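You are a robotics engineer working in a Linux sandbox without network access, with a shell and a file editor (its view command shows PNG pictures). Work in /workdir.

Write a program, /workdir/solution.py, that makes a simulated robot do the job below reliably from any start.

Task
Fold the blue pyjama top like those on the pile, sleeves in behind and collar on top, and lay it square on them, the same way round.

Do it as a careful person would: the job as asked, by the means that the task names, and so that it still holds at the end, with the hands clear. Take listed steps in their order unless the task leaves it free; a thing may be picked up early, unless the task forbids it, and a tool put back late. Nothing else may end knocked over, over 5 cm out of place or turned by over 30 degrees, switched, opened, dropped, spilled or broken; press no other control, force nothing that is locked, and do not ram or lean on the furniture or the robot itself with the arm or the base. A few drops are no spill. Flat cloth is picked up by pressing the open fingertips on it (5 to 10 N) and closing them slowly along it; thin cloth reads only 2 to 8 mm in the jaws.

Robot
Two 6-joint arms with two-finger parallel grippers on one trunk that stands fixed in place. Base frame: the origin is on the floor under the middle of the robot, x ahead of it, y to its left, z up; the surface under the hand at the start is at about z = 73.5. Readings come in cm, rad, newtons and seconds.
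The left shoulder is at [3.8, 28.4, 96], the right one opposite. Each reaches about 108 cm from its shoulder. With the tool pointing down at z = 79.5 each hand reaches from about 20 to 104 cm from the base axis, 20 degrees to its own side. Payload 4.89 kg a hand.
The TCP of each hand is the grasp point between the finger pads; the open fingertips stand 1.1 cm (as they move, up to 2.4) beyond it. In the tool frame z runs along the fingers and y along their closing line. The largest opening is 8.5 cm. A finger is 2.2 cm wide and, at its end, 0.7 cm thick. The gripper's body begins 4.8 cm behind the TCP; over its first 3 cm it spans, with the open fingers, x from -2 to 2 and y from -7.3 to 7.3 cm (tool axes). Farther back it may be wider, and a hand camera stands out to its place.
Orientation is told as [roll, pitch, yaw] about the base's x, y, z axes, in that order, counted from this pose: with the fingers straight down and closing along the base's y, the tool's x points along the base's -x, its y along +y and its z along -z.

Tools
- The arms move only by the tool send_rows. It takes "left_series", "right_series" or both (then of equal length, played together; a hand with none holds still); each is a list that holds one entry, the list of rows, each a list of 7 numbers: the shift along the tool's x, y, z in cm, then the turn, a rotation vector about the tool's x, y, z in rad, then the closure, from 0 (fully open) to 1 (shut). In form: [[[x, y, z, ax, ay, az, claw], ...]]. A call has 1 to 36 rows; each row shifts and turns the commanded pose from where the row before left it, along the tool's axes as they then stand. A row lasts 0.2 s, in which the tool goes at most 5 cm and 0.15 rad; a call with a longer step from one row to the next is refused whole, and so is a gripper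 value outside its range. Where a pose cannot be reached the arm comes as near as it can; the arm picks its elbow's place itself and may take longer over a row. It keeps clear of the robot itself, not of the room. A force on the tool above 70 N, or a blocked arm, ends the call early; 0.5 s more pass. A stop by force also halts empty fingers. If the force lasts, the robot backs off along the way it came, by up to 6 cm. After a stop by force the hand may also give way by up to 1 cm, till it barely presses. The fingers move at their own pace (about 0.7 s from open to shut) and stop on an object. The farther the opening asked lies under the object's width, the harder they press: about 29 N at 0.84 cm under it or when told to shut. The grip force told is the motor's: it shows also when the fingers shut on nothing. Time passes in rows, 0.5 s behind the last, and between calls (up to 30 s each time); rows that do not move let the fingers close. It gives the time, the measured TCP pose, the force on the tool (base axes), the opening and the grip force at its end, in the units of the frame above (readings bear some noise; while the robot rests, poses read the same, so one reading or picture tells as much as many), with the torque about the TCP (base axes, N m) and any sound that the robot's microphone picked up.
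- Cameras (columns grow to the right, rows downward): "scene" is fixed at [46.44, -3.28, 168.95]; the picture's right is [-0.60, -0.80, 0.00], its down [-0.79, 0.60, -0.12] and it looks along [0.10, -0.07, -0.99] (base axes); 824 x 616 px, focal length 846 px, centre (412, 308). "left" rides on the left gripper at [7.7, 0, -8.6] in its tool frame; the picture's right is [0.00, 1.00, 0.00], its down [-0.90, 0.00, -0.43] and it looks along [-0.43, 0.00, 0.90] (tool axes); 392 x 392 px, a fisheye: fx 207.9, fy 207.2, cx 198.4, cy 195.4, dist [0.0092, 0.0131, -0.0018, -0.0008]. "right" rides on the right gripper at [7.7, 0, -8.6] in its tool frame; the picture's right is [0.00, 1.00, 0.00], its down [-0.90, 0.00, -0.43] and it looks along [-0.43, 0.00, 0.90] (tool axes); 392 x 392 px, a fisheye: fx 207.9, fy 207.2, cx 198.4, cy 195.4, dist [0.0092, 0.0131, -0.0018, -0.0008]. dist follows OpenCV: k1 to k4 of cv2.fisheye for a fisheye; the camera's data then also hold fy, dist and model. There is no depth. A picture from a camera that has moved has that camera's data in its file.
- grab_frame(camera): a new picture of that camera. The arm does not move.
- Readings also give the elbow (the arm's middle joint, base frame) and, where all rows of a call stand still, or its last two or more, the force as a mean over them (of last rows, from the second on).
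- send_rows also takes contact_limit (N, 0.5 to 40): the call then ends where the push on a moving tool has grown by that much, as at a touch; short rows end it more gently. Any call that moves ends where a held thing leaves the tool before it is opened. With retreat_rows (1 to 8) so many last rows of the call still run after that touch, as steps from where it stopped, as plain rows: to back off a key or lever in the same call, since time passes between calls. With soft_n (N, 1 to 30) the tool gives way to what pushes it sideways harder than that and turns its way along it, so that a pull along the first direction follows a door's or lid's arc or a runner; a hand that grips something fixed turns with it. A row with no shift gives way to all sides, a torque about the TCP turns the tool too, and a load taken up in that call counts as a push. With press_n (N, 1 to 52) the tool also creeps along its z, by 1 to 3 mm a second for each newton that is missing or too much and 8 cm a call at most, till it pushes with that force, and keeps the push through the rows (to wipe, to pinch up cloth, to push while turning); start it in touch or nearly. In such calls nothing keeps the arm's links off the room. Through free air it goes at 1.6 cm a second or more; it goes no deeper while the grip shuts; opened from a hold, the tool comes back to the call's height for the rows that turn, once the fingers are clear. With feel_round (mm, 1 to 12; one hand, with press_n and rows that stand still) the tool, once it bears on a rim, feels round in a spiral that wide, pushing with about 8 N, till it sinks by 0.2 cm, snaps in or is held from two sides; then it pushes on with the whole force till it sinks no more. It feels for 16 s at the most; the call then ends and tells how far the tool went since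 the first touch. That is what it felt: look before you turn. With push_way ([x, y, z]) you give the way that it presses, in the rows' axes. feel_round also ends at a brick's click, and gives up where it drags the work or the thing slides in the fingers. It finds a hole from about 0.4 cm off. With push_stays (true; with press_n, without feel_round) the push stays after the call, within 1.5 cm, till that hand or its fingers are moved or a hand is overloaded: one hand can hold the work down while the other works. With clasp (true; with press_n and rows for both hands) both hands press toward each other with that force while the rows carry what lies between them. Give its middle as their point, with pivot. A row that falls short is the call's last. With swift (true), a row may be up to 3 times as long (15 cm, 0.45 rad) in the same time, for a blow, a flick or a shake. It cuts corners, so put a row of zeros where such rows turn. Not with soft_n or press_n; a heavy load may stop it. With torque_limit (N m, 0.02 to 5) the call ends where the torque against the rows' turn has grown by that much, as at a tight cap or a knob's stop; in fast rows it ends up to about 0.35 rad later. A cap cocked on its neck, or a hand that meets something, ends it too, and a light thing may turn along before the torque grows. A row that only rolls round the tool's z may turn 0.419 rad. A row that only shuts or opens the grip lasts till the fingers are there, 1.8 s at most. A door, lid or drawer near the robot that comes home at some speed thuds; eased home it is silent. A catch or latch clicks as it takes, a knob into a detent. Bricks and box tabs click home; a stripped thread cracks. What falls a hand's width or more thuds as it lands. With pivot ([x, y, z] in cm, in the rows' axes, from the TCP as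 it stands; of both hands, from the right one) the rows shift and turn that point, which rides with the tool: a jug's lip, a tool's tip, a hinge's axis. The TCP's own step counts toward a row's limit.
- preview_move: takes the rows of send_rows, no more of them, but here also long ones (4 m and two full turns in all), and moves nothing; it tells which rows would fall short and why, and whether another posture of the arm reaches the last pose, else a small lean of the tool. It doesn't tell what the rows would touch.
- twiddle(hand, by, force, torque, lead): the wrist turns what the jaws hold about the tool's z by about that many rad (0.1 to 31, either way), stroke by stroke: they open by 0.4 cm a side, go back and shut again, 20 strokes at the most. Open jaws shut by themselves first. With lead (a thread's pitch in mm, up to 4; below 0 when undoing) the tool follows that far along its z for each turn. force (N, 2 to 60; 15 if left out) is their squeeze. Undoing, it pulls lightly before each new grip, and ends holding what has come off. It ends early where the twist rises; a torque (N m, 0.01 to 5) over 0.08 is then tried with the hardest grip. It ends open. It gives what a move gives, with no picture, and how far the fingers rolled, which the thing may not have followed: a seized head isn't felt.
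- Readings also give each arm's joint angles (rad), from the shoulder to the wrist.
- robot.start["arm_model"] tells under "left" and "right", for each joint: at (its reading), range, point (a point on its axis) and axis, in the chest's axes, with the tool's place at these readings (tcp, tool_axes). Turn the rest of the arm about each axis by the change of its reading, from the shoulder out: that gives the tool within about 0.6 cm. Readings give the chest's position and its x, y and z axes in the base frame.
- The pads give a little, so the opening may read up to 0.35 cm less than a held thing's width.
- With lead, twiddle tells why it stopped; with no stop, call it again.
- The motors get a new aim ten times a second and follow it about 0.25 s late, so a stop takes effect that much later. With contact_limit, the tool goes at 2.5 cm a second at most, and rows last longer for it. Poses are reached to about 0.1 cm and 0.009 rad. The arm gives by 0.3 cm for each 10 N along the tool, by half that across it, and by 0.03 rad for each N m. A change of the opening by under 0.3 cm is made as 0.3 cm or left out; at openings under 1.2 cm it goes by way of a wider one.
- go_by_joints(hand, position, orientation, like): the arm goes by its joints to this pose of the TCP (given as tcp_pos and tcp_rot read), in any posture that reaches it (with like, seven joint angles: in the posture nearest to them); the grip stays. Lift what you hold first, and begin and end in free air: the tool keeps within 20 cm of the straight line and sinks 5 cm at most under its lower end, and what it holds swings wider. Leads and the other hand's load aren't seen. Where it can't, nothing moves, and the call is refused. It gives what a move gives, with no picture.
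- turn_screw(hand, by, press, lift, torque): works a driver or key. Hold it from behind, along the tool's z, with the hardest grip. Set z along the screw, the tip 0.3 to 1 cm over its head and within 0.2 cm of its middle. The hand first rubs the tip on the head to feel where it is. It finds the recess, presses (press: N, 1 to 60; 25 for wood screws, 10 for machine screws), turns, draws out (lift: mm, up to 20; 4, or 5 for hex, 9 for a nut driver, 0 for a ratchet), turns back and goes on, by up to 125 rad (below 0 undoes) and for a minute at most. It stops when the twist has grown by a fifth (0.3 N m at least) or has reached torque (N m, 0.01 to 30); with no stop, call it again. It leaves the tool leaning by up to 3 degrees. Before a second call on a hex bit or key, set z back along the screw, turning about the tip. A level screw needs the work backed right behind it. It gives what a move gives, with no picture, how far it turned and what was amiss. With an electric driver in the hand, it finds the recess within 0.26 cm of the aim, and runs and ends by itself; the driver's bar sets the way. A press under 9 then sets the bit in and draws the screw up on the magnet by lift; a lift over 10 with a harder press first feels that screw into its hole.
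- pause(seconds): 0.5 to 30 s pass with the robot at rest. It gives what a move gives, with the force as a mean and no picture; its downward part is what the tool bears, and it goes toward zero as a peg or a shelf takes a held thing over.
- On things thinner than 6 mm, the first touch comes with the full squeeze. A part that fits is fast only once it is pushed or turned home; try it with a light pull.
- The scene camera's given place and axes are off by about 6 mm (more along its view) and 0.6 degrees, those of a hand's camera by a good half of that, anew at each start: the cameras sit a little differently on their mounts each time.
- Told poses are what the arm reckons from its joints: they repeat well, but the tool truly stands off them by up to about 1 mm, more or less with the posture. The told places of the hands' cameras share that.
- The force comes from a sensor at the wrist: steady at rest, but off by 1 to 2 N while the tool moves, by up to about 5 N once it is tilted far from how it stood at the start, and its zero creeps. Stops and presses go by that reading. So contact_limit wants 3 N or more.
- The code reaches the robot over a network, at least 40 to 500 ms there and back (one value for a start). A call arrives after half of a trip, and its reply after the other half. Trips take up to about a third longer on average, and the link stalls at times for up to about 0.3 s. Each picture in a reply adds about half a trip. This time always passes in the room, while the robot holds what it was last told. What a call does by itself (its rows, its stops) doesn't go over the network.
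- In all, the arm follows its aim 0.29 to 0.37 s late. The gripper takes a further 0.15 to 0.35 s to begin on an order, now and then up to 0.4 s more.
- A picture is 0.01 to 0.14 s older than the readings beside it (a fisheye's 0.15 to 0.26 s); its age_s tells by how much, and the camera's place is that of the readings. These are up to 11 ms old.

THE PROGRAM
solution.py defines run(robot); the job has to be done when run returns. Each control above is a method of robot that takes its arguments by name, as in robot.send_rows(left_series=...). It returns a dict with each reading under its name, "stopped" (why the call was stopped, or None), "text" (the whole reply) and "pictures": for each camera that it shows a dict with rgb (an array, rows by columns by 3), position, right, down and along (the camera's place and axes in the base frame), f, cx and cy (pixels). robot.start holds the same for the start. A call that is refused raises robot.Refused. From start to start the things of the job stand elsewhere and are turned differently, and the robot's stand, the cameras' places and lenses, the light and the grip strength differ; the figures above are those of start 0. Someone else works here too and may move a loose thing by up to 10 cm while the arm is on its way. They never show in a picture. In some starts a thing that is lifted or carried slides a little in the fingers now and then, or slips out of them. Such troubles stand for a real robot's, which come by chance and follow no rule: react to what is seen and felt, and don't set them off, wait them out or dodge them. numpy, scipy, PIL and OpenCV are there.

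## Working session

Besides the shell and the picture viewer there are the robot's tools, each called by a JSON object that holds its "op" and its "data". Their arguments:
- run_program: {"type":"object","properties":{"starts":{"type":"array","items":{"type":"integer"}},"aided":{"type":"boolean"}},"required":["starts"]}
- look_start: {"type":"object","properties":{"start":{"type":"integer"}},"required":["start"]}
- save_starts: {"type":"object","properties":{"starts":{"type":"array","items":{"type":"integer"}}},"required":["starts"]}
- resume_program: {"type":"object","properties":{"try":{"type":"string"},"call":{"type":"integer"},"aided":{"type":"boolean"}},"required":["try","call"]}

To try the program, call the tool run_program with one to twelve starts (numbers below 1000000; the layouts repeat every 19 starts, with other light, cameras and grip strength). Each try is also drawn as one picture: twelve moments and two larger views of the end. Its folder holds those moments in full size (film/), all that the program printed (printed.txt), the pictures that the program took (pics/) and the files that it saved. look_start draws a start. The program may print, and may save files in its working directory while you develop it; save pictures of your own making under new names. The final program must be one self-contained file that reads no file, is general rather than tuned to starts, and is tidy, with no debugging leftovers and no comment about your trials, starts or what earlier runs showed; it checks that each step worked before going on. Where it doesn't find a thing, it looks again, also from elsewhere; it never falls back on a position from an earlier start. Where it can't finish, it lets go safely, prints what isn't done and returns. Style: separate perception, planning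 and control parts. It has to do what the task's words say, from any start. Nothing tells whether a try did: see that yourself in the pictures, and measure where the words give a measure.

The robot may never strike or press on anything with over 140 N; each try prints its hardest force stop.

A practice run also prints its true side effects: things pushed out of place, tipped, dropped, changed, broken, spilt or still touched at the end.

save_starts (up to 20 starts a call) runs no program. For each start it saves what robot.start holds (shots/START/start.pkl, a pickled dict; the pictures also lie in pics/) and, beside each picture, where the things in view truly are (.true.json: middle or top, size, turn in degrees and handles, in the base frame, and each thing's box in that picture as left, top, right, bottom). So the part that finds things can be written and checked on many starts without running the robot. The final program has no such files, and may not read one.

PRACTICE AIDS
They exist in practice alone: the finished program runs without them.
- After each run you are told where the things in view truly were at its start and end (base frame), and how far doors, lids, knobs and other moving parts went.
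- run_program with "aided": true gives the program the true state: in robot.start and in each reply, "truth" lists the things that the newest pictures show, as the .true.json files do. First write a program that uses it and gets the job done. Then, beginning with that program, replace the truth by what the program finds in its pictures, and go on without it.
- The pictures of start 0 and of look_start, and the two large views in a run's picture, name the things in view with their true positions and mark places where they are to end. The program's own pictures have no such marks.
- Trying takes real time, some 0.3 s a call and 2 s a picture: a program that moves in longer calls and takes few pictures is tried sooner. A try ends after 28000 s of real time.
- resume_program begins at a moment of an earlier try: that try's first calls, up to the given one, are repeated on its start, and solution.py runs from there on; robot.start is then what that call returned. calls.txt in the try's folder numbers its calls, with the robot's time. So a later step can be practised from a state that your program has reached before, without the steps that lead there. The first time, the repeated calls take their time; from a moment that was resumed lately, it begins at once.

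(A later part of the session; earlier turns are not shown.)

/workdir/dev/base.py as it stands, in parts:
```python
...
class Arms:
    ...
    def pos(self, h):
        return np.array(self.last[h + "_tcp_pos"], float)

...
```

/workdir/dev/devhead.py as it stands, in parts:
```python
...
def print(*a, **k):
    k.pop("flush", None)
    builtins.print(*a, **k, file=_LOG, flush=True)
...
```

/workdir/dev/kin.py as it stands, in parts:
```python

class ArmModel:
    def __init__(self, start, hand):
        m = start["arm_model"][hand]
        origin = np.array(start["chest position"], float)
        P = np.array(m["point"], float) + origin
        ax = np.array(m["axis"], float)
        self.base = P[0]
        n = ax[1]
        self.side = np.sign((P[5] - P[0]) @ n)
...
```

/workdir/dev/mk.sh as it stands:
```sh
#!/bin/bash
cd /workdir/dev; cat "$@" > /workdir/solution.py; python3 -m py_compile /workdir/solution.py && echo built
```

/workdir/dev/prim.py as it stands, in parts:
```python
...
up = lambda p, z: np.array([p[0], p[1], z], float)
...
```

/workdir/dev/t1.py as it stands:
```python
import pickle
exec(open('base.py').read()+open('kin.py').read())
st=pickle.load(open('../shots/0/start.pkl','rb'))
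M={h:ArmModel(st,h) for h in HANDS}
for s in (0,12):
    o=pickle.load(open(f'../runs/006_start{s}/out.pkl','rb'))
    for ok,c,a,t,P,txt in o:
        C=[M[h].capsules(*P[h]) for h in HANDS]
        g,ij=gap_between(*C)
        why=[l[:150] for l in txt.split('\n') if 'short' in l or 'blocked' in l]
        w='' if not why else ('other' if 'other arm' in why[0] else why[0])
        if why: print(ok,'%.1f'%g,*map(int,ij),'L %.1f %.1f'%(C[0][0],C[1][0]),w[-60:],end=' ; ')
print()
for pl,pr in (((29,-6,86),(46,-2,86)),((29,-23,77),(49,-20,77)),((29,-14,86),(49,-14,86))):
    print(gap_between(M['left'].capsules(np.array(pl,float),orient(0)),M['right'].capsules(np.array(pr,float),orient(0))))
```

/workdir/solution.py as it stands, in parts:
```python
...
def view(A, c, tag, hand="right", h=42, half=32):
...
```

```bash
cd /workdir/dev && mkdir -p old && mv e?.py prim.py kin.py t1.py old/ && cp base.py old/ && cat > a_geom.py <<'EOF'
"""Folds a pyjama top like those on its pile and lays it on them.

Lengths are in cm and angles in rad, in the robot's base frame.
"""
import itertools

import cv2
import numpy as np
from scipy import ndimage, optimize
from scipy.spatial.transform import Rotation

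HANDS = ("left", "right")
TABLE_Z = 73.5
TIP = 2.4                   # how far the shut fingertips stand beyond the TCP
JAW = 8.5                   # largest opening


class Trouble(Exception):
    """A step did not work out."""


# --------------------------------------------------------------------------- geometry

def unit(v):
    return np.asarray(v, float) / max(np.linalg.norm(v), 1e-9)


def perp(v):
    return np.array([-v[1], v[0]])


def heading(v):
    return float(np.arctan2(v[1], v[0]))


def direction(angle):
    return np.array([np.cos(angle), np.sin(angle)])


def wrap(angle):
    return (angle + np.pi) % (2 * np.pi) - np.pi


def distance(a, b):
    return float(np.linalg.norm(np.asarray(a, float) - b))


def other(hand):
    return HANDS[1 - HANDS.index(hand)]


def pose(xy, z, yaw=0.0, lean=(0.0, 0.0), gap=0.0):
    """A hand's pose: place, yaw, the way and angle that its wrist leans, and its opening."""
    return np.array([xy[0], xy[1], z, yaw, lean[0], lean[1], gap], float)


def changed(p, xy=None, z=None, yaw=None, lean=None, gap=None):
    q = np.array(p, float)
    for where, value in ((slice(0, 2), xy), (2, z), (3, yaw), (slice(4, 6), lean), (6, gap)):
        if value is not None:
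            q[where] = value
    return q


def tool_axes(poses):
    """The tool's axes as matrix columns, for one pose or for rows of poses."""
    p = np.asarray(poses, float)
    zero = np.zeros_like(p[..., 0])
    lean = Rotation.from_rotvec(np.stack([-p[..., 5], p[..., 4], zero], -1))
    spin = Rotation.from_rotvec(np.stack([zero, zero, p[..., 3]], -1))
    return (lean * spin).as_matrix() * [-1.0, 1.0, -1.0]


def densify(paths, step=4.8, turn=0.14):
    """Cuts the hands' equally long lists of poses into short steps, without the first poses."""
    rows = {hand: [] for hand in paths}
    for i in range(1, len(next(iter(paths.values())))):
        count = 1
        for path in paths.values():
            d = path[i] - path[i - 1]
            swing = np.hypot(d[3], np.hypot(d[4], d[5])) * 1.04
            count = max(count, int(np.ceil(np.linalg.norm(d[:3]) / step)), int(np.ceil(swing / turn)))
        for hand, path in paths.items():
            rows[hand] += [path[i - 1] + (path[i] - path[i - 1]) * (k + 1) / count for k in range(count)]
    return {hand: np.array(r) for hand, r in rows.items()}


class Camera:
    """One picture with its pinhole or fisheye model; `mount` corrects the camera's seat."""

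    def __init__(self, data, mount=None):
        self.data = data
        self.rgb = np.asarray(data["rgb"])
        self.pos = np.array(data["position"], float)
        self.axes = np.array([data["right"], data["down"], data["along"]], float).T
        if mount is not None:
            self.pos = self.pos + self.axes @ mount[:3]
            self.axes = self.axes @ Rotation.from_rotvec(mount[3:]).as_matrix()
        self.focal = np.array([data["f"], data.get("fy", data["f"])], float)
        self.centre = np.array([data["cx"], data["cy"]], float) - 0.5
        self.dist = np.array(data["dist"], float) if data.get("model") == "fisheye" else None

    def _bend(self, angle):
        a2, k = np.minimum(angle, 1.5) ** 2, self.dist
        return 1 + a2 * (k[0] + a2 * (k[1] + a2 * (k[2] + a2 * k[3])))

    def project(self, points):
        q = (np.asarray(points, float) - self.pos) @ self.axes
        if self.dist is None:
            return q[..., :2] / np.maximum(q[..., 2:], 1e-3) * self.focal + self.centre
        radius = np.maximum(np.hypot(q[..., 0], q[..., 1]), 1e-9)
        angle = np.arctan2(radius, q[..., 2])
        return q[..., :2] * (angle * self._bend(angle) / radius)[..., None] * self.focal + self.centre

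    def on_plane(self, pixels, z):
        m = (np.asarray(pixels, float) - self.centre) / self.focal
        if self.dist is None:
            ray = np.concatenate([m, np.ones_like(m[..., :1])], -1)
        else:
            bent = angle = np.maximum(np.linalg.norm(m, axis=-1), 1e-9)
            for _ in range(8):
                angle = bent / self._bend(angle)
            ray = np.concatenate([m * (np.sin(angle) / bent)[..., None], np.cos(angle)[..., None]], -1)
        ray = ray @ self.axes.T
        return self.pos + ray * ((z - self.pos[2]) / ray[..., 2])[..., None]


class ArmModel:
    """Where an arm's links lie for given poses of its hand, with the elbow up."""

    RADII = np.array([6.5, 7.5, 4.8, 4.3, 4.3, 4.3, 2.4, 1.4, 2.6])

    def __init__(self, start, hand):
        model = start["arm_model"][hand]
        origin = np.array(start["chest position"], float)
        joints, axes = np.array(model["point"], float) + origin, np.array(model["axis"], float)
        side = axes[1]
        self.base = joints[0]
        self.upper, self.fore = (np.linalg.norm(v - (v @ side) * side)
                                 for v in (joints[3] - joints[0], joints[4] - joints[3]))
        self.offsets = [(joints[i] - joints[0]) @ side for i in (1, 3, 5)]
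        self.link = abs((joints[6] - joints[5]) @ axes[5])
        self.tool = abs((np.array(model["tcp"]) + origin - joints[5]) @ axes[6])

    def links(self, poses):
        """Returns the room left in the joints (cm, below 0 if none) and both ends of each link."""
        poses = np.atleast_2d(poses)
        tcp, axes = poses[:, :3], tool_axes(poses)
        x, y, z = axes[..., 0], axes[..., 1], axes[..., 2]
        wrist = tcp - self.tool * z
        v = wrist - self.base
        azimuth = np.arctan2(v[:, 1], v[:, 0]) - np.arcsin(np.clip(self.offsets[2] / np.hypot(v[:, 0], v[:, 1]), -1, 1))
        out = np.stack([np.cos(azimuth), np.sin(azimuth), 0 * azimuth], -1)
        side = np.stack([-out[:, 1], out[:, 0], out[:, 2]], -1)
        fifth = np.cross(z, side)
        fifth /= np.linalg.norm(fifth, axis=1, keepdims=True)
        knuckle = wrist - self.link * fifth
        ahead, above = ((knuckle - self.base) * out).sum(1), knuckle[:, 2] - self.base[2]
        span = np.hypot(ahead, above)
        rise = np.arctan2(above, ahead) + np.arccos(
            np.clip((span ** 2 + self.upper ** 2 - self.fore ** 2) / (2 * span * self.upper), -1, 1))
        elbow = self.base + self.upper * (np.cos(rise)[:, None] * out + np.sin(rise)[:, None] * [0, 0, 1.0])
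        spin = np.arctan2((np.cross(x, fifth) * -z).sum(1), -(x * fifth).sum(1))
        spin = poses[:, 3] - azimuth + wrap(spin - poses[:, 3] + azimuth)
        room = np.min([self.upper + self.fore - 1.2 - span, ahead - 14, 25 * (2.85 - np.abs(spin)),
                       30 * (0.9 - np.abs((z * side).sum(1)))], axis=0)
        inward = side * np.sign(self.offsets[2])
        fore_end = knuckle + side * (self.offsets[1] - self.offsets[2])
        inner, outer = elbow + side * self.offsets[0], elbow + side * self.offsets[1]
        half = 2.5 + poses[:, 6:] / 3
        ends = [(self.base + side * self.offsets[0], inner), (inner + 2 * inward, outer), (outer, fore_end),
                (fore_end - 2 * inward, knuckle), (knuckle - 2.5 * fifth, wrist), (wrist - 2.5 * z, tcp - 9 * z),
                (tcp - 4.5 * z - half * y, tcp - 4.5 * z + half * y), (tcp + z - 2 * y, tcp + z + 2 * y),
                (tcp - 10 * z, tcp - 8.8 * z + 8 * x)]
        return room, np.stack([e[0] for e in ends], 1), np.stack([e[1] for e in ends], 1)


def link_gap(one, two):
    """The least distance between two arms' links, for each pair of poses."""
    points = one[1][:, :, None] + (one[2] - one[1])[:, :, None] * np.linspace(0, 1, 9)[:, None]
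    along = (two[2] - two[1])[:, None, None]
    v = points[:, :, :, None] - two[1][:, None, None]
    share = np.clip((v * along).sum(-1) / (along * along).sum(-1), 0, 1)
    gaps = np.linalg.norm(v - share[..., None] * along, axis=-1).min(2)
    return (gaps - ArmModel.RADII[:, None] - ArmModel.RADII).min((1, 2))

EOF
cat > t2.py <<'EOF'
import pickle,re
exec(open('a_geom.py').read())
st=pickle.load(open('../shots/0/start.pkl','rb'))
M={h:ArmModel(st,h) for h in HANDS}
def from_R(p,R):
    w=-R[:,2]; a=np.arccos(np.clip(w[2],-1,1)); lean=unit(w[:2])*a
    S=Rotation.from_rotvec([-lean[1],lean[0],0]).as_matrix().T@R
    return pose(p,p[2],heading(-S[:2,0]),lean,4)
o=pickle.load(open(f'../runs/006_start0/out.pkl','rb'))
src=open('a_geom.py').read().replace('return room,','return spin,')
ns={}; exec(src,ns); M2={h:ns['ArmModel'](st,h) for h in HANDS}
for ok,c,a,t,P,txt in o[:8]:
    for h in HANDS:
        q=from_R(*P[h]); assert np.abs(tool_axes(q)-P[h][1]).max()<1e-6
        print(h,re.search(h+r'_joint angles: .*, (\S+)\]',txt).group(1),M2[h].links(q)[0].round(2),M[h].links(q)[0].round(1),end=' | ')
    print(link_gap(*[M[h].links(from_R(*P[h])) for h in HANDS]).round(1))
EOF
python3 t2.py
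```

```text
left -0.775 [-0.78] [8.8] | right 1.684 [-1.69] [24.1] | [1.]
left -0.965 [-0.97] [25.1] | right -1.412 [1.41] [15.] | [2.1]
left 0.311 [0.31] [22.1] | right -2.515 [2.52] [8.4] | [-0.5]
left -0.892 [-0.89] [24.7] | right 2.258 [-2.26] [14.8] | [0.4]
left 0.223 [0.22] [14.5] | right -2.496 [2.5] [8.8] | [-0.7]
left -2.379 [-2.38] [11.8] | right 0.367 [-0.37] [17.3] | [3.9]
left 1.018 [1.02] [19.4] | right 0.03 [-0.03] [23.5] | [0.2]
left 0.34 [0.34] [18.] | right -2.409 [2.41] [11.1] | [3.9]
```

```bash
cd /workdir/dev && cat > b_see.py <<'EOF'

# --------------------------------------------------------------------------- perception

CELL = 0.2
GRID_ORIGIN = np.array([6.0, -124.0])
GRID_SHAPE = (570, 880)


def to_cells(xy):
    return (np.asarray(xy, float)[..., :2] - GRID_ORIGIN) / CELL


def to_xy(cells):
    return np.asarray(cells, float) * CELL + GRID_ORIGIN


def disc(radius):
    size = 2 * int(round(radius / CELL)) + 1
    return cv2.getStructuringElement(cv2.MORPH_ELLIPSE, (size, size))


def grown(mask, by):
    operation = cv2.dilate if by > 0 else cv2.erode
    return operation(mask.astype(np.uint8), disc(abs(by))) > 0


def filled(polygon):
    mask = np.zeros(GRID_SHAPE, np.uint8)
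    cv2.fillPoly(mask, [np.round(to_cells(polygon)[:, ::-1] * 16).astype(np.int32)], 1, shift=4)
    return mask > 0


def blobs(mask, least):
    """The connected parts of at least `least` square cm, the largest first."""
    count, labels, stats, _ = cv2.connectedComponentsWithStats(mask.astype(np.uint8))
    order = 1 + np.argsort(-stats[1:count, cv2.CC_STAT_AREA])
    return [labels == i for i in order if stats[i, cv2.CC_STAT_AREA] * CELL ** 2 >= least]


class TopView:
    """A picture redrawn as seen from straight above, true to scale at the height z."""

    def __init__(self, camera, z=TABLE_Z + 0.3):
        self.camera, self.z = camera, z
        xy = to_xy(np.moveaxis(np.indices(GRID_SHAPE), 0, -1))
        uv = camera.project(np.dstack([xy, np.full(GRID_SHAPE, z)])).astype(np.float32)
        u, v = uv[..., 0], uv[..., 1]
        height, width = camera.rgb.shape[:2]
        self.seen = (u > 1) & (v > 1) & (u < width - 2) & (v < height - 2)
        if camera.dist is not None:
            off_u, off_v = np.moveaxis((uv - camera.centre) / camera.focal, -1, 0)
            clear_of_fingers = (off_v < 0.13) | ((np.abs(off_u) < 0.28) & (off_v < 0.55))
            self.seen &= (np.hypot(off_u, off_v) < 1.03) & clear_of_fingers
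        self.image = cv2.remap(camera.rgb, u, v, cv2.INTER_CUBIC)
        r, g, b = np.moveaxis(cv2.GaussianBlur(self.image.astype(np.float32), (0, 0), 0.8), -1, 0)
        self.blue = self.seen & (b - r > 0.15 * (b + r) + 4) & (b - g > 0.08 * (b + g))
        self.warmth = (r + g - 2 * b) / (r + g + b + 15)
        self.light = (r + g + b) / 3
        self.cloth = ndimage.binary_fill_holes(cv2.morphologyEx(self.blue.astype(np.uint8), cv2.MORPH_OPEN, disc(0.2)))


class Shape:
    """The outline of a piece of cloth on the table."""

    def __init__(self, mask):
        self.mask = mask
        self.points = to_xy(np.argwhere(mask))
        self.area = len(self.points) * CELL ** 2
        self.centre = self.points.mean(0)
        contours = cv2.findContours(mask.astype(np.uint8), cv2.RETR_EXTERNAL, cv2.CHAIN_APPROX_NONE)[0]
        self.outline = to_xy(max(contours, key=len)[:, 0, ::-1])

    def covers(self, xy):
        cells = np.moveaxis(to_cells(xy), -1, 0)
        return ndimage.map_coordinates(self.mask.astype(np.uint8), cells.reshape(2, -1), order=0).reshape(cells.shape[1:]) > 0

    def farthest(self, way):
        return self.outline[np.argmax(self.outline @ way)]

    def edge(self, start, way, limit=45.0):
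        """The last point of the cloth on the line from `start` along `way`."""
        line = start + np.arange(0, limit, CELL / 2)[:, None] * way
        inside = np.flatnonzero(self.covers(line))
        return line[inside[-1]] if len(inside) else np.array(start, float)


class Frame:
    """Axes of a garment: `up` runs from its hem to its collar, `across` to the left of that."""

    def __init__(self, origin, up):
        self.origin, self.up = np.array(origin[:2], float), unit(up)
        self.across = perp(self.up)

    def at(self, along, across=0.0):
        return self.origin + np.multiply.outer(along, self.up) + np.multiply.outer(across, self.across)

    def of(self, xy):
        return (np.asarray(xy)[..., :2] - self.origin) @ np.array([self.up, self.across]).T


def body_frame(shape, up, span=(3.0, 19.0)):
    """Axes with their origin in the middle of the hem, from the two sides of the lower body."""
    frame = Frame(shape.centre, up)
    for _ in range(3):
        local = frame.of(shape.points)
        hem = np.percentile(local[:, 0], 1.0)
        stations = hem + np.arange(*span, 1.0)
        sides = np.array([np.percentile(local[np.abs(local[:, 0] - t) < 0.5, 1], [0, 100]) for t in stations])
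        slope, offset = np.polyfit(stations, sides.mean(1), 1)
        frame = Frame(frame.at(hem, offset + slope * hem), frame.up + slope * frame.across)
    local = frame.of(shape.points)
    middle = local[np.abs(local[:, 1]) < 7]
    hem = np.percentile(middle[:, 0], 0.7) - 0.2
    return Frame(frame.at(hem), frame.up), float(np.median(sides[:, 1] - sides[:, 0]))

EOF
cat > c_plan.py <<'EOF'

# --------------------------------------------------------------------------- planning

class Stroke:
    """What one hand is to do with one place of the cloth.

    The fingers close along `closing` round `spot`. Each way point is (xy, z, turn, lean): the turn since
    the pinch, and the lean of the wrist that suits the cloth best.
    """

    def __init__(self, spot, closing, way, opening=3.2, lean=(0.0, 0.0), sweep=0.0, depth=0.0):
        self.spot, self.closing, self.opening = np.array(spot[:2], float), unit(closing), opening
        self.lean, self.sweep, self.depth = np.array(lean, float), sweep, depth
        self.way = [(self.spot + self.closing * sweep, TABLE_Z + TIP + 0.3 + depth, 0.0, lean)] + list(way)


class Room:
    """Checks poses against the arms' reach, each other and the furniture, and picks hands and leans."""

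    LEANS = np.array([[0.0, 0.0]] + [r * direction(a) for r, n in ((0.25, 8), (0.5, 12), (0.75, 12))
                                     for a in np.arange(n) * 2 * np.pi / n])
    TILTS = np.array([0.0, 0.15, -0.15, 0.3, -0.3, 0.45, -0.45, 0.6, -0.6])

    def __init__(self, start):
        self.arms = {hand: ArmModel(start, hand) for hand in HANDS}
        self.boxes = [((0, -200, 0), (200, 200, TABLE_Z))]

    def _free(self, hand, poses):
        links = self.arms[hand].links(poses)
        body = np.arange(len(ArmModel.RADII)) != 7
        points = links[1][:, body, None] + (links[2] - links[1])[:, body, None] * np.linspace(0, 1, 5)[:, None]
        room = links[0]
        for low, high in self.boxes:
            outside = np.maximum(np.array(low) - points, points - np.array(high))
            gap = np.linalg.norm(np.maximum(outside, 0), axis=-1) + np.minimum(outside.max(-1), 0)
            room = np.minimum(room, (gap.min(2) - ArmModel.RADII[body]).min(1) - 1.0)
        return room, links

    def margin(self, paths):
        """The least room, in cm, along both hands' lists of poses; below 0 the move cannot be made."""
        rows = densify(paths, step=4.0, turn=0.25) if len(paths["left"]) > 1 else paths
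        (a, one), (b, two) = (self._free(hand, np.array(rows[hand])) for hand in HANDS)
        return float(min(a.min(), b.min(), link_gap(one, two).min() - 2.5))

    def _options(self, hand, stroke, yaw, index):
        """The poses that may serve at one way point, with their costs and the arm's links."""
        xy, z, turn, wish = stroke.way[index]
        leans = np.outer(self.TILTS, perp(stroke.closing)) if index == 0 else np.vstack([wish, self.LEANS])
        poses = np.array([pose(xy, z, yaw + turn, lean) for lean in leans])
        if z < TABLE_Z + 9:
            slant = np.linalg.norm(leans, axis=1)
            poses[:, :2] += TIP * np.sinc(slant / np.pi)[:, None] * leans
            poses[:, 2] -= TIP * (1 - np.cos(slant)) - 0.9 * np.sin(slant)
        room, links = self._free(hand, changed_gap(poses, stroke.opening))
        cost = ((leans - wish) ** 2).sum(1) + shortage(room)
        best = np.argsort(cost)[:16]
        return poses[best], cost[best], [part[best] for part in links]

    def _cheapest(self, job, idle):
        """The best leans along the way for hands with given strokes and yaws, by dynamic programming."""
        total, trails, before = None, None, None
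        for index in range(len(next(iter(job.values()))[0].way)):
            (lp, lc, ll), (rp, rc, rl) = (
                self._options(hand, *job[hand], index) if hand in job
                else (idle[hand][None], np.zeros(1), self.arms[hand].links(idle[hand])) for hand in HANDS)
            i, j = np.indices((len(lp), len(rp))).reshape(2, -1)
            cost = lc[i] + rc[j] + shortage(link_gap([a[i] for a in ll], [a[j] for a in rl]) - 2.5)
            leans = np.hstack([lp[i, 4:6], rp[j, 4:6]])
            if total is None:
                total, trails = cost, [[pair] for pair in zip(lp[i], rp[j])]
            else:
                steps = total + 0.5 * ((leans[:, None] - before) ** 2).sum(-1)
                total = cost + steps.min(1)
                trails = [trails[k] + [pair] for k, pair in zip(steps.argmin(1), zip(lp[i], rp[j]))]
            before = leans
        trail = trails[int(total.argmin())]
        return float(total.min()), {hand: [pair[k] for pair in trail] for k, hand in enumerate(HANDS)}

    def assign(self, strokes, idle, hands=HANDS):
        """Returns (cost, {hand: (stroke, poses)}) for the best way to do the strokes together, or None."""
        found = []
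        for order in itertools.permutations(hands, len(strokes)):
            choices = []
            for hand, stroke in zip(order, strokes):
                yaws = heading(stroke.closing) + np.pi * (np.arange(-2, 2) + 0.5)
                costs = [sum(self._options(hand, stroke, yaw, i)[1][0] for i in range(len(stroke.way))) for yaw in yaws]
                choices.append([(stroke, yaws[k]) for k in np.argsort(costs)[:2] if costs[k] < 30])
            for choice in itertools.product(*choices):
                cost, paths = self._cheapest(dict(zip(order, choice)), idle)
                cost += 0.01 * sum(abs(yaw) for _, yaw in choice)
                if self.margin(paths) > 0:
                    found.append((cost, {hand: (stroke, paths[hand]) for hand, stroke in zip(order, strokes)}))
        return min(found, key=lambda f: f[0]) if found else None


def changed_gap(poses, gap):
    return np.column_stack([poses[:, :6], np.full(len(poses), gap)])


def shortage(room):
    """A cost that is nil with 3 cm of room or more, and steep with none."""
    return 0.04 * np.maximum(3.0 - room, 0) ** 2 + 30.0 * np.maximum(0.5 - room, 0)

EOF
cat > d_ctl.py <<'EOF'

# --------------------------------------------------------------------------- control

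class Slipped(Trouble):
    """The cloth is not, or no longer, in a hand."""


class Arms:
    """Moves both hands along poses and pinches cloth."""

    def __init__(self, robot, room):
        self.robot, self.room = robot, room
        self.reading = robot.start
        self.aim = {}
        for hand in HANDS:
            self.aim[hand] = pose((0, 0), 0, gap=min(self.opening(hand), JAW))
            self.aim[hand] = self.measured(hand)
        self.mount = {"left": None, "right": None, "scene": None}

    def measured(self, hand):
        axes = Rotation.from_euler("xyz", self.reading[hand + "_tcp_rot"]).as_matrix()
        lean = unit(axes[:2, 2]) * np.arccos(np.clip(axes[2, 2], -1, 1))
        upright = Rotation.from_rotvec([lean[1], -lean[0], 0]).as_matrix() @ axes
        yaw = self.aim[hand][3] + wrap(heading(upright[:2, 0]) - self.aim[hand][3])
        place = self.reading[hand + "_tcp_pos"]
        return pose(place, place[2], yaw, lean, self.aim[hand][6])

    def opening(self, hand):
        return float(self.reading[hand + "_finger_gap"])

    def force(self, hand):
        return np.array(self.reading.get(hand + "_mean force", self.reading[hand + "_force"]), float)

    def picture(self, name):
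        return Camera(self.robot.grab_frame(camera=name)["pictures"][name], self.mount[name])

    def _send(self, rows, **options):
        """Plays rows of poses in one call and tells whether the hands got to the last ones."""
        series = {}
        for hand, poses in rows.items():
            chain = np.vstack([self.aim[hand], poses])
            axes = tool_axes(chain)
            shifts = np.einsum("nij,ni->nj", axes[:-1], np.diff(chain[:, :3], axis=0))
            turns = Rotation.from_matrix(axes[:-1].transpose(0, 2, 1) @ axes[1:]).as_rotvec()
            closure = np.clip(1 - chain[1:, 6:] / JAW, 0, 1)
            series[hand + "_series"] = [np.hstack([shifts, turns, closure]).tolist()]
        self.reading = self.robot.send_rows(**series, **options)
        arrived = not self.reading["stopped"]
        for hand, poses in rows.items():
            self.aim[hand] = poses[-1].copy()
            actual = self.measured(hand)
            there = distance(actual[:3], poses[-1][:3]) < 0.8 and distance(actual[3:6], poses[-1][3:6]) < 0.1
            arrived &= there
            if not there or self.reading["stopped"] or options or self.force(hand)[2] < 3:
                self.aim[hand] = actual
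        LOG(self, rows, arrived, options)
        return arrived

    def follow(self, paths, step=4.8, settle=0, **options):
        """Moves the given hands through their lists of poses; tells whether they got to the end."""
        rows = densify({hand: [self.aim[hand]] + list(path) for hand, path in paths.items()}, step)
        rows = {hand: np.vstack([r] + [r[-1]] * settle) for hand, r in rows.items()}
        count = len(next(iter(rows.values())))
        return all(self._send({hand: r[i:i + 36] for hand, r in rows.items()}, **options) for i in range(0, count, 36))

    def travel(self, goals, settle=0):
        """Takes empty hands to their goals over everything on the table, one after the other if need be."""
        now = self.aim
        goals = {**now, **goals}
        lifted = {h: changed(now[h], z=max(now[h][2], TABLE_Z + 17)) for h in HANDS}
        above = {h: changed(goals[h], z=max(goals[h][2], TABLE_Z + 17)) for h in HANDS}
        aside = {h: self.parked(h) for h in HANDS}
        stages = {"now": lifted, "goal": above, "aside": aside}
        routes = ([], [("goal", "now")], [("now", "goal")], [("aside", "now"), ("aside", "goal")],
                  [("now", "aside"), ("goal", "aside")], [("aside", "aside")],
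                  [("aside", "now"), ("aside", "aside"), ("aside", "goal")],
                  [("now", "aside"), ("aside", "aside"), ("goal", "aside")],
                  [("aside", "now"), ("aside", "aside"), ("goal", "aside")],
                  [("now", "aside"), ("aside", "aside"), ("aside", "goal")])
        best = None
        for route in routes:
            paths = {h: [lifted[h]] + [stages[stop[k]][h] for stop in route] + [above[h]] for k, h in enumerate(HANDS)}
            margin = self.room.margin(paths)
            if best is None or margin > best[0] + 0.3:
                best = margin, paths
            if margin > 0.5:
                break
        paths = {h: drop_repeats(best[1], goals, now)[h] for h in HANDS}
        if not self.follow(paths, settle=settle):
            raise Trouble("an arm did not get to its place")

    def parked(self, hand):
        side = 1.0 if hand == "left" else -1.0
        return pose((38.0, side * 40.0), TABLE_Z + 40, gap=JAW)

    def pinch(self, plan):
        """Presses the open fingertips on the cloth and closes them along it."""
        opened = {}
        for hand, (stroke, poses) in plan.items():
            opened[hand] = changed(poses[0], xy=poses[0][:2] - stroke.closing * stroke.sweep, gap=stroke.opening)
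        idle = {hand: self.parked(hand) for hand in HANDS if hand not in plan}
        self.travel({**idle, **{hand: changed(p, z=p[2] + 0.3) for hand, p in opened.items()}})
        rows = {}
        for hand, (stroke, poses) in plan.items():
            start = changed(self.aim[hand], gap=stroke.opening)
            shut = changed(start, xy=start[:2] + stroke.closing * stroke.sweep, gap=0.0)
            rows[hand] = np.array([start, (start + shut) / 2, shut] if any(s.sweep for s, _ in plan.values()) else [start, shut])
        self._send(rows, press_n=7.0)
        self.check_hold(plan)

    def check_hold(self, hands):
        for hand in hands:
            if self.opening(hand) < 0.1:
                raise Slipped("the %s hand holds no cloth" % hand)

    def carry(self, paths, step=4.0, settle=0):
        arrived = self.follow({h: [changed(p, gap=0.0) for p in path] for h, path in paths.items()}, step, settle)
        self.check_hold(paths)
        if not arrived:
            raise (Slipped if "left the tool" in str(self.reading["stopped"]) else Trouble)("a move with the cloth ended early")

    def release(self, hands, opening=2.6, away=(0.0, 0.0)):
        """Opens the fingers a little and draws them off the cloth along their own line."""
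        self.follow({hand: [changed(self.aim[hand], gap=opening)] for hand in hands})
        paths = {}
        for hand in hands:
            p = self.aim[hand]
            back = p.copy()
            back[:3] -= 4.0 * tool_axes(p)[:, 2]
            back[:2] += away
            paths[hand] = [back, changed(back, z=max(back[2], TABLE_Z + 12))]
        self.follow(paths, step=3.0)


def drop_repeats(paths, goals, now):
    full = {h: [now[h]] + paths[h] + [goals[h]] for h in HANDS}
    keep = [i for i in range(1, len(full["left"]))
            if any(distance(full[h][i], full[h][i - 1]) > 1e-6 for h in HANDS)] or [1]
    return {h: [full[h][i] for i in keep] for h in HANDS}

EOF
cat > devhead.py <<'EOF'

import os, builtins, time, pickle
_LOG = open("log.txt", "a")
_T0 = time.time()
def print(*a, **k):
    k.pop("flush", None)
    builtins.print(*a, **k, file=_LOG, flush=True)
START = int(os.getcwd().split("start")[-1].split("_")[0]) if "start" in os.getcwd() else -1
np.set_printoptions(precision=2, suppress=True, linewidth=200)
def LOG(arms, rows, arrived, options):
    L = arms.reading
    print("  mv t=%.1f w=%.0f n=%d" % (L["time"], time.time() - _T0, len(next(iter(rows.values())))), options or "",
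          *[f"| {h[0]} {arms.measured(h)[:6]} g{L[h+'_finger_gap']} F{L[h+'_force']}" for h in rows],
          "" if arrived or options else "SHORT " + str([l for l in L["text"].split("\n") if "short" in l or "stopped" in l]))
def SAVE(tag, view, centre, marks=(), half=32):
    c = np.round(to_cells(centre)).astype(int); n = int(half / CELL)
    im = np.pad(view.image, ((n, n), (n, n), (0, 0)))[c[0]:c[0] + 2 * n, c[1]:c[1] + 2 * n]
    im = cv2.resize(im[::-1, ::-1, ::-1], None, fx=2, fy=2, interpolation=cv2.INTER_CUBIC)
    for m in marks:
        m = np.atleast_2d(m)
        q = np.round((2 * n - 1 - (to_cells(m) - c + n))[:, ::-1] * 2).astype(np.int32)
        if len(q) == 1: cv2.circle(im, tuple(map(int, q[0])), 4, (0, 0, 255), 1)
        else: cv2.polylines(im, [q], len(q) > 2, (0, 255, 0), 1)
    cv2.imwrite(f"o_{tag}.png", im)
    pickle.dump(view.camera.data, open(f"cam_{tag}.pkl", "wb"))
def truth(r, name="blue pyjama top"):
    return [x for x in (r.get("truth") or []) if x["name"] == name]
EOF
cat > e6.py <<'EOF'

NEAR = {0: 39, 1: 29, 2: 29, 3: 29, 4: 24, 5: 34, 6: 19, 7: 29, 9: 24, 10: 19, 11: 34, 12: 39, 13: 29, 14: 19, 16: 29, 17: 39}
PILE = {13: (50.5, -65.3, -4), 2: (49.4, -60.1, 23), 6: (39.9, -67, 2), 14: (41.6, -55.1, 21), 9: (56.1, -63.2, -18), 11: (63.2, -69.3, 1), 5: (53.1, -62, 3), 3: (50.8, -61, 2), 1: (45.9, -68.9, -9), 16: (53.2, -64.1, -14)}
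X, Y = np.array([1.0, 0]), np.array([0, 1.0])
Z0 = np.zeros(2)
G = TABLE_Z + TIP


def arc(p, q, z0, z1, lean, k=0.8, n=4, hmin=2.5):
    r = distance(p, q) / 2
    return [((p + q) / 2 + (p - q) / 2 * np.cos(t), z0 + (z1 - z0) * t / np.pi + max(k * r, hmin) * np.sin(t), 0.0, unit(q - p) * lean * t / np.pi)
            for t in np.linspace(0, np.pi, n + 1)[1:]]


class Exp:
    def __init__(s, robot):
        s.robot = robot
        s.room = Room(robot.start)
        s.A = Arms(robot, s.room)
        s.near = NEAR[START % 19]
        s.pile = PILE[START % 19]
        s.idle = {h: s.A.parked(h) for h in HANDS}

    def look(s, c, tag, h=40, z=TABLE_Z + 0.3):
        s.A.travel(dict(right=pose((c[0] + 3, c[1]), TABLE_Z + h, gap=JAW), left=s.A.parked("left")), settle=2)
        r = s.robot.grab_frame(camera="right")
        v = TopView(Camera(r["pictures"]["right"]), z)
        sh = min((Shape(b) for b in blobs(v.cloth, 100)), key=lambda b: distance(b.centre, c))
        t = truth(r)
        print("VIEW", tag, "area %.0f" % sh.area, [{k: x[k] for k in ("own_corners", "neck", "top_z", "lies_open", "corners")} for x in t])
        s.v, s.c, s.tag = v, c, tag
        SAVE(tag, v, c)
        return sh

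    def do(s, strokes, hands=HANDS, stretch=False, marks=(), opening=2.6):
        SAVE(s.tag, s.v, s.c, [k.spot for k in strokes] + list(marks)) if hasattr(s, "v") else None
        t0 = time.process_time()
        f = s.room.assign(strokes, s.idle, hands)
        if f is None:
            raise Trouble("no plan")
        print("PLAN cost %.2f cpu %.1f" % (f[0], time.process_time() - t0))
        plan = f[1]
        s.A.pinch(plan)
        paths = {h: p[1:] for h, (_, p) in plan.items()}
        if stretch:
            s.A.carry({h: p[:stretch] for h, p in paths.items()}, step=4.8)
            d = unit((s.A.aim["left"] - s.A.aim["right"])[:2]); more = 0
            while True:
                pull = (s.A.force("right") - s.A.force("left"))[:2] @ d / 2
                if pull > 2.2 or more > 11:
                    break
                e = 2.6 if pull < 1 else 1.3
                more += e
                s.A.carry({h: [changed(s.A.aim[h], xy=s.A.aim[h][:2] + sg * d * e / 2)] for h, sg in zip(HANDS, (1, -1))})
            print("STRETCH", more, pull)
            paths = {h: [changed(q, xy=q[:2] + sg * d * more / 2) for q in paths[h][stretch:]] for h, sg in zip(HANDS, (1, -1))}
        s.A.carry(paths)
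        s.A.release(plan, opening)


def lay(spots, closings, width, drop, end, way, turn_to=Y, opening=3.2, leans=(Z0, Z0), sweeps=(0, 0), travel=None, zend=G + 0.8, endlean=0.5):
    """spots: left, right."""
    a, b = spots
    m0, d0 = (a + b) / 2, unit(a - b)
    turn = wrap(heading(turn_to) - heading(d0))
    travel = travel or drop
    start = end - way * travel
    out = []
    for k, sg in enumerate((1, -1)):
        o = sg * turn_to * width / 2
        half = sg * direction(heading(d0) + turn / 2) * (distance(a, b) + width) / 4
        t = turn if width < 33 else wrap(2 * (heading(X) - heading(closings[k]))) / 2
        w = [(spots[k] + closings[k] * sweeps[k], G + 8, 0, leans[k]),
             ((m0 + start) / 2 + half, G + drop * 0.7, t / 2, Z0),
             (start - way * 2 + o, G + drop + 3, t, Z0),
             (start + way * 3 + o, G + drop - 3, t, Z0),
             (end - way * travel * 0.5 + o, G + drop * 0.42, t, way * endlean * 0.6),
             (end - way * 5 + o, zend + 2.0, t, way * endlean),
             (end + o, zend, t, way * endlean)]
        out.append(Stroke(spots[k], closings[k], w, opening, leans[k], sweeps[k]))
    return out


def run(robot):
    E = Exp(robot)
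    near, y0 = E.near, -15.0 if START % 19 not in (1, 3, 16) else -20.0
    V = VARIANTS[START]
    print("VARIANT", V)
    t = truth(robot.start)[0]
    cl, cr = np.array(t["own_corners"][2][:2]), np.array(t["own_corners"][3][:2])
    F = Frame(cl, direction(heading(cl - cr) - 0.64))
    pl, pr = F.at(*V["lg"]), cr + 2.0 * F.up - 1.0 * F.across
    E.do(lay((pl, pr), (F.up, direction(heading(F.up) + 1.0 + np.pi / 2)), 35, 33, np.array([near + 8, y0]), -X, opening=3.6, leans=(F.across * 0.3, Z0), endlean=0), stretch=3)
    c = np.array([near + 22, y0])
    sh = E.look(c, "1")
    fr, w = body_frame(sh, -X, (3, 15))
    cs = [sh.farthest(unit(-fr.up - sg * fr.across)) for sg in (1, -1)]
    d = unit(cs[0] - cs[1]); u = perp(d)
    spots = [cs[0] - d * 1.7 + u * V["inset"], cs[1] + d * 1.7 + u * V["inset"]]
    print("HEM", cs, w)
    E.do(lay(spots, (u, u), 26.5, 40, np.array([near + 39.5, y0]), X, travel=min(42, near + 39.5 - 24)))
    sh = E.look(c, "2")
    fr, w = body_frame(sh, -X)
    spots = [sh.edge(fr.at(25, sg * V["sh"]), fr.up) - fr.up * V["inset"] for sg in (-1, 1)]
    print("BODY", fr.origin, fr.up, w, fr.of(np.array(spots)), fr.of(sh.points).max(0))
    E.do(lay(spots, (-fr.up, -fr.up), 2 * V["sh"] + 0.5, 37, np.array([near + 37.5, y0]), X, travel=min(40, near + 37.5 - 24)))
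    fr = None
    for sg, tag in ((-1, "3"), (1, "4")):
        sh = E.look(c, tag)
        if fr is None:
            fr, w = body_frame(sh, X)
            L = fr.of(sh.points)[:, 0].max()
            print("BODY", fr.origin, fr.up, w, L)
        out = sg * fr.across
        loc = fr.of(sh.outline)
        e1 = sh.edge(fr.at(3.0), out)
        if V["sleeve"] == "cuff":
            up_part = sh.outline[loc[:, 0] > L - 18]
            tip = up_part[np.argmax(up_part @ unit(out + 0.3 * fr.up))]
            e2 = sh.edge(fr.at(fr.of(tip)[0] - 1.3), out)
        else:
            e2 = sh.edge(fr.at(L - 7), out)
        strokes = []
        for e in (e1, e2):
            p = e - out * V["inset"]
            inner = p - out * 1.6
            tt, ss = fr.of(inner)
            q = fr.at(tt, sg * (2 * 9.5 + 0.2) - ss)
            strokes.append(Stroke(p, -out, arc(inner, q, G + 0.3, G + 0.9, V["lean"]), sweep=1.6))
        E.do(strokes)
    sh = E.look(c, "5")
    fr, w = body_frame(sh, X, (3, 34))
    L = fr.of(sh.points)[:, 0].max()
    print("STRIP", fr.origin, fr.up, w, L)
    strokes = []
    way = -fr.up if V["half"] == "collar" else fr.up
    fold = L - 21.5
    for sg in (1, -1):
        e = sh.edge(fr.at(L / 2, sg * (w / 2 - 2.2)), -way)
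        p = e + way * V["inset"]
        inner = p + way * 1.6
        tt, ss = fr.of(inner)
        q = fr.at(2 * fold - tt + (way @ fr.up) * -0.5, ss)
        strokes.append(Stroke(p, way, arc(inner, q, G + 0.5, G + 1.8, V["lean"], n=6), sweep=1.6, depth=0.3))
    E.do(strokes)
    c = fr.at(fold + (-11 if V["half"] == "collar" else 11))
    sh = E.look(c, "6", h=30, z=TABLE_Z + 1.2)
    E.A.travel({"right": E.A.parked("right")}); E.A.picture("scene")
    P = Frame(E.pile[:2], direction(np.radians(E.pile[2])))
    H = G + 4.2
    if V["carry"] in ("hang", "slide"):
        inward = way
        e = sh.edge(sh.centre, -inward)
        p = e + inward * 1.6
        end = P.at(-11.45 + 1.6)
        turn = wrap(heading(P.up) - heading(inward))
        if V["half"] == "collar":
            turn = turn - 2 * np.pi if turn > 0 else turn
        else:
            turn -= np.pi
        if V["carry"] == "hang":
            w_ = [(p + inward * 6, G + 12, 0, Z0), (p + inward * 14, G + 27, 0, Z0), ((p + P.at(12)) / 2, H + 26, turn / 2, Z0), (P.at(14), H + 25, turn, Z0),
                  (P.at(11), H + 20, turn, Z0), (P.at(1), H + 9, turn, -P.up * 0.4), (end + P.up * 3, H + 3.5, turn, -P.up * 0.6), (end, H + 1.3, turn, -P.up * 0.6)]
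        else:
            a, b = p - inward * 10, P.at(16)
            cen = (a + b) / 2; r = distance(a, b) / 2; d = unit(a - b)
            w_ = [(p - inward * 4, G + 3, 0, -inward * 0.5), (a, G + 6, 0, -inward * 0.5)]
            for f in (0.2, 0.4, 0.6, 0.8, 1.0):
                hd = direction(heading(-inward) + turn * f)
                w_.append((cen + d * r * np.cos(np.pi * f) + X * 14 * np.sin(np.pi * f), G + 6 + 7 * f, turn * f, hd * 0.4))
            w_ += [(P.at(4), H + 7, turn, -P.up * 0.6), (end + P.up * 3, H + 3, turn, -P.up * 0.6), (end, H + 1.3, turn, -P.up * 0.6)]
        E.do([Stroke(p, inward, w_, opening=5.0, depth=0.8)], hands=("right",), opening=3.5)
    else:
        flip = V["carry"] == "page"
        inward = -Y if flip else Y
        inward = fr.across * np.sign(fr.across @ inward)
        p = sh.edge(sh.centre, -inward) + inward * 1.6
        end = P.at(0, -9.45 + 1.6)
        turn = wrap(heading(P.up) - heading(fr.up))
        go = -P.across
        if flip:
            w_ = [(p + inward * 5, G + 10, 0, Z0), (p + inward * 14, G + 23, 0, Z0), (P.at(0, 14), H + 22, turn, Z0), (P.at(0, 9), H + 16, turn, Z0), (P.at(0, 0), H + 7, turn, go * 0.4)]
        else:
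            w_ = [(p - inward * 4, G + 3, 0, go * 0.5), (P.at(0, 16), G + 10, turn, go * 0.5), (P.at(0, 5), H + 7, turn, go * 0.6)]
        w_ += [(end - go * 3, H + 3, turn, go * 0.6), (end, H + 1.3, turn, go * 0.6)]
        E.do([Stroke(p, inward, w_, opening=5.0, depth=0.8)], hands=("right",), opening=3.5)
    E.look(P.origin, "7", h=30, z=TABLE_Z + 5.5)
    SAVE("7", E.v, P.origin, [P.at(np.array([-1, -1, 1, 1]) * 11.45, np.array([-1, 1, 1, -1]) * 9.45)])


def var(**k):
    return {**dict(lg=(-1.8, 0.8), inset=1.0, sh=12.5, sleeve="cuff", lean=0.6, half="collar", carry="hang"), **k}


VARIANTS = {13: var(), 2: var(carry="slide", lg=(-1.2, 0.8)), 9: var(half="hem", sh=14), 5: var(half="hem", carry="page", sleeve="shoulder"),
            3: var(carry="side", inset=0.5, lg=(-1.2, 1.3)), 1: var(carry="slide", sleeve="shoulder", inset=1.5), 11: var(half="hem", inset=0.5, lg=(-2, 1.3)), 16: var(carry="side", sh=10, lg=(-1.0, 0.3))}
EOF
./mk.sh a_geom.py devhead.py b_see.py c_plan.py d_ctl.py e6.py
cat > fake.py <<'EOF'
"""Kinematic stand-in for the robot: checks rows and replays a drawn top view."""
import pickle, numpy as np
from scipy.spatial.transform import Rotation
class Fake:
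    class Refused(Exception): pass
    def __init__(s, start):
        s.start=pickle.load(open(f'/workdir/shots/{start}/start.pkl','rb')); s.r=dict(s.start); s.t=0
        s.P={h:np.array(s.r[h+'_tcp_pos']) for h in('left','right')}
        s.R={h:Rotation.from_euler('xyz',s.r[h+'_tcp_rot']).as_matrix()@np.diag([-1.,1,-1]) for h in s.P}
    def send_rows(s, **k):
        for h in s.P:
            for row in k.get(h+'_series',[[]])[0]:
                assert np.linalg.norm(row[:3])<=5 and np.linalg.norm(row[3:6])<=0.15 and 0<=row[6]<=1,row
                s.P[h]=s.P[h]+s.R[h]@row[:3]; s.R[h]=s.R[h]@Rotation.from_rotvec(row[3:6]).as_matrix(); s.r[h+'_finger_gap']=round(max(0.4,8.5*(1-row[6])),2)
            s.r[h+'_tcp_pos']=list(s.P[h]); s.r[h+'_tcp_rot']=list(Rotation.from_matrix(s.R[h]@np.diag([-1.,1,-1])).as_euler('xyz'))
        n=max(len(k.get(h+'_series',[[]])[0]) for h in s.P); assert 0<n<=36
        s.t+=0.2*n+0.7; s.r['time']=s.t
        return dict(s.r)
    def grab_frame(s, camera): return dict(s.r)
EOF
cat > t3.py <<'EOF'
import os,sys,json
from fake import Fake
os.makedirs('/tmp/x_start13',exist_ok=True); os.chdir('/tmp/x_start13'); open('log.txt','w')
exec(open('/workdir/solution.py').read())
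T=np.array([(0,15),(24.5,14.7),(23,18),(30.5,22.5),(36.5,14.5),(41,5.3),(40,0)]); T=np.vstack([T,T[-2::-1]*[1,-1]])
def look(s,c,tag,h=40,z=0):
    s.A.travel(dict(right=pose((c[0] + 3, c[1]), TABLE_Z + h, gap=JAW), left=s.A.parked("left")), settle=2)
    y=-15.0 if START % 19 not in (1, 3, 16) else -20.0; n=s.near
    rect=lambda a,b:np.array([(a,9.5),(b,9.5),(b,-9.5),(a,-9.5)])
    f,P={'1':(Frame((n+38,y),-X),T),'2':(Frame((n+42,y),-X),T),'5':(Frame((n+1,y),X),rect(0,41)),'6':(Frame(c,X),rect(-11,11))}.get(tag,(Frame((n+1,y),X),T))
    print('VIEW',tag); s.tag=tag
    return Shape(filled(f.at(P[:,0],P[:,1])))
Exp.look=look; SAVE=lambda *a,**k:None
for START in VARIANTS:
    r=Fake(START); r.start['truth']=json.load(open(f'/workdir/shots/{START}/pics/000_scene.true.json'))['things']
    try: run(r)
    except AttributeError as e: builtins.print(START,'ok',r.t, e)
    except Trouble as e: builtins.print(START,'FAIL',e,open('log.txt').read().split('VIEW')[-1][:3])
EOF
time python3 t3.py; grep PLAN /tmp/x_start13/log.txt | head -16 | tr '\n' ';'
```

```text
built
13 ok 126.00000000000001 'Exp' object has no attribute 'v'
2 ok 124.60000000000002 'Exp' object has no attribute 'v'
9 ok 126.20000000000003 'Exp' object has no attribute 'v'
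5 ok 118.5 'Exp' object has no attribute 'v'
3 ok 117.89999999999999 'Exp' object has no attribute 'v'
1 ok 126.0 'Exp' object has no attribute 'v'
11 ok 126.40000000000002 'Exp' object has no attribute 'v'
16 ok 118.1 'Exp' object has no attribute 'v'
PLAN cost 0.06 cpu 1.4;PLAN cost 0.39 cpu 1.1;PLAN cost 0.43 cpu 1.2;PLAN cost 0.13 cpu 0.5;PLAN cost 0.13 cpu 0.7;PLAN cost 0.44 cpu 1.0;PLAN cost 0.12 cpu 0.0;PLAN cost 0.06 cpu 1.2;PLAN cost 0.39 cpu 1.2;PLAN cost 0.43 cpu 1.5;PLAN cost 0.13 cpu 0.5;PLAN cost 0.13 cpu 0.9;PLAN cost 0.43 cpu 1.4;PLAN cost 0.29 cpu 0.1;PLAN cost 0.15 cpu 1.6;PLAN cost 0.64 cpu 1.6;
real	0m46.270s
user	0m40.901s
sys	0m5.331s
```

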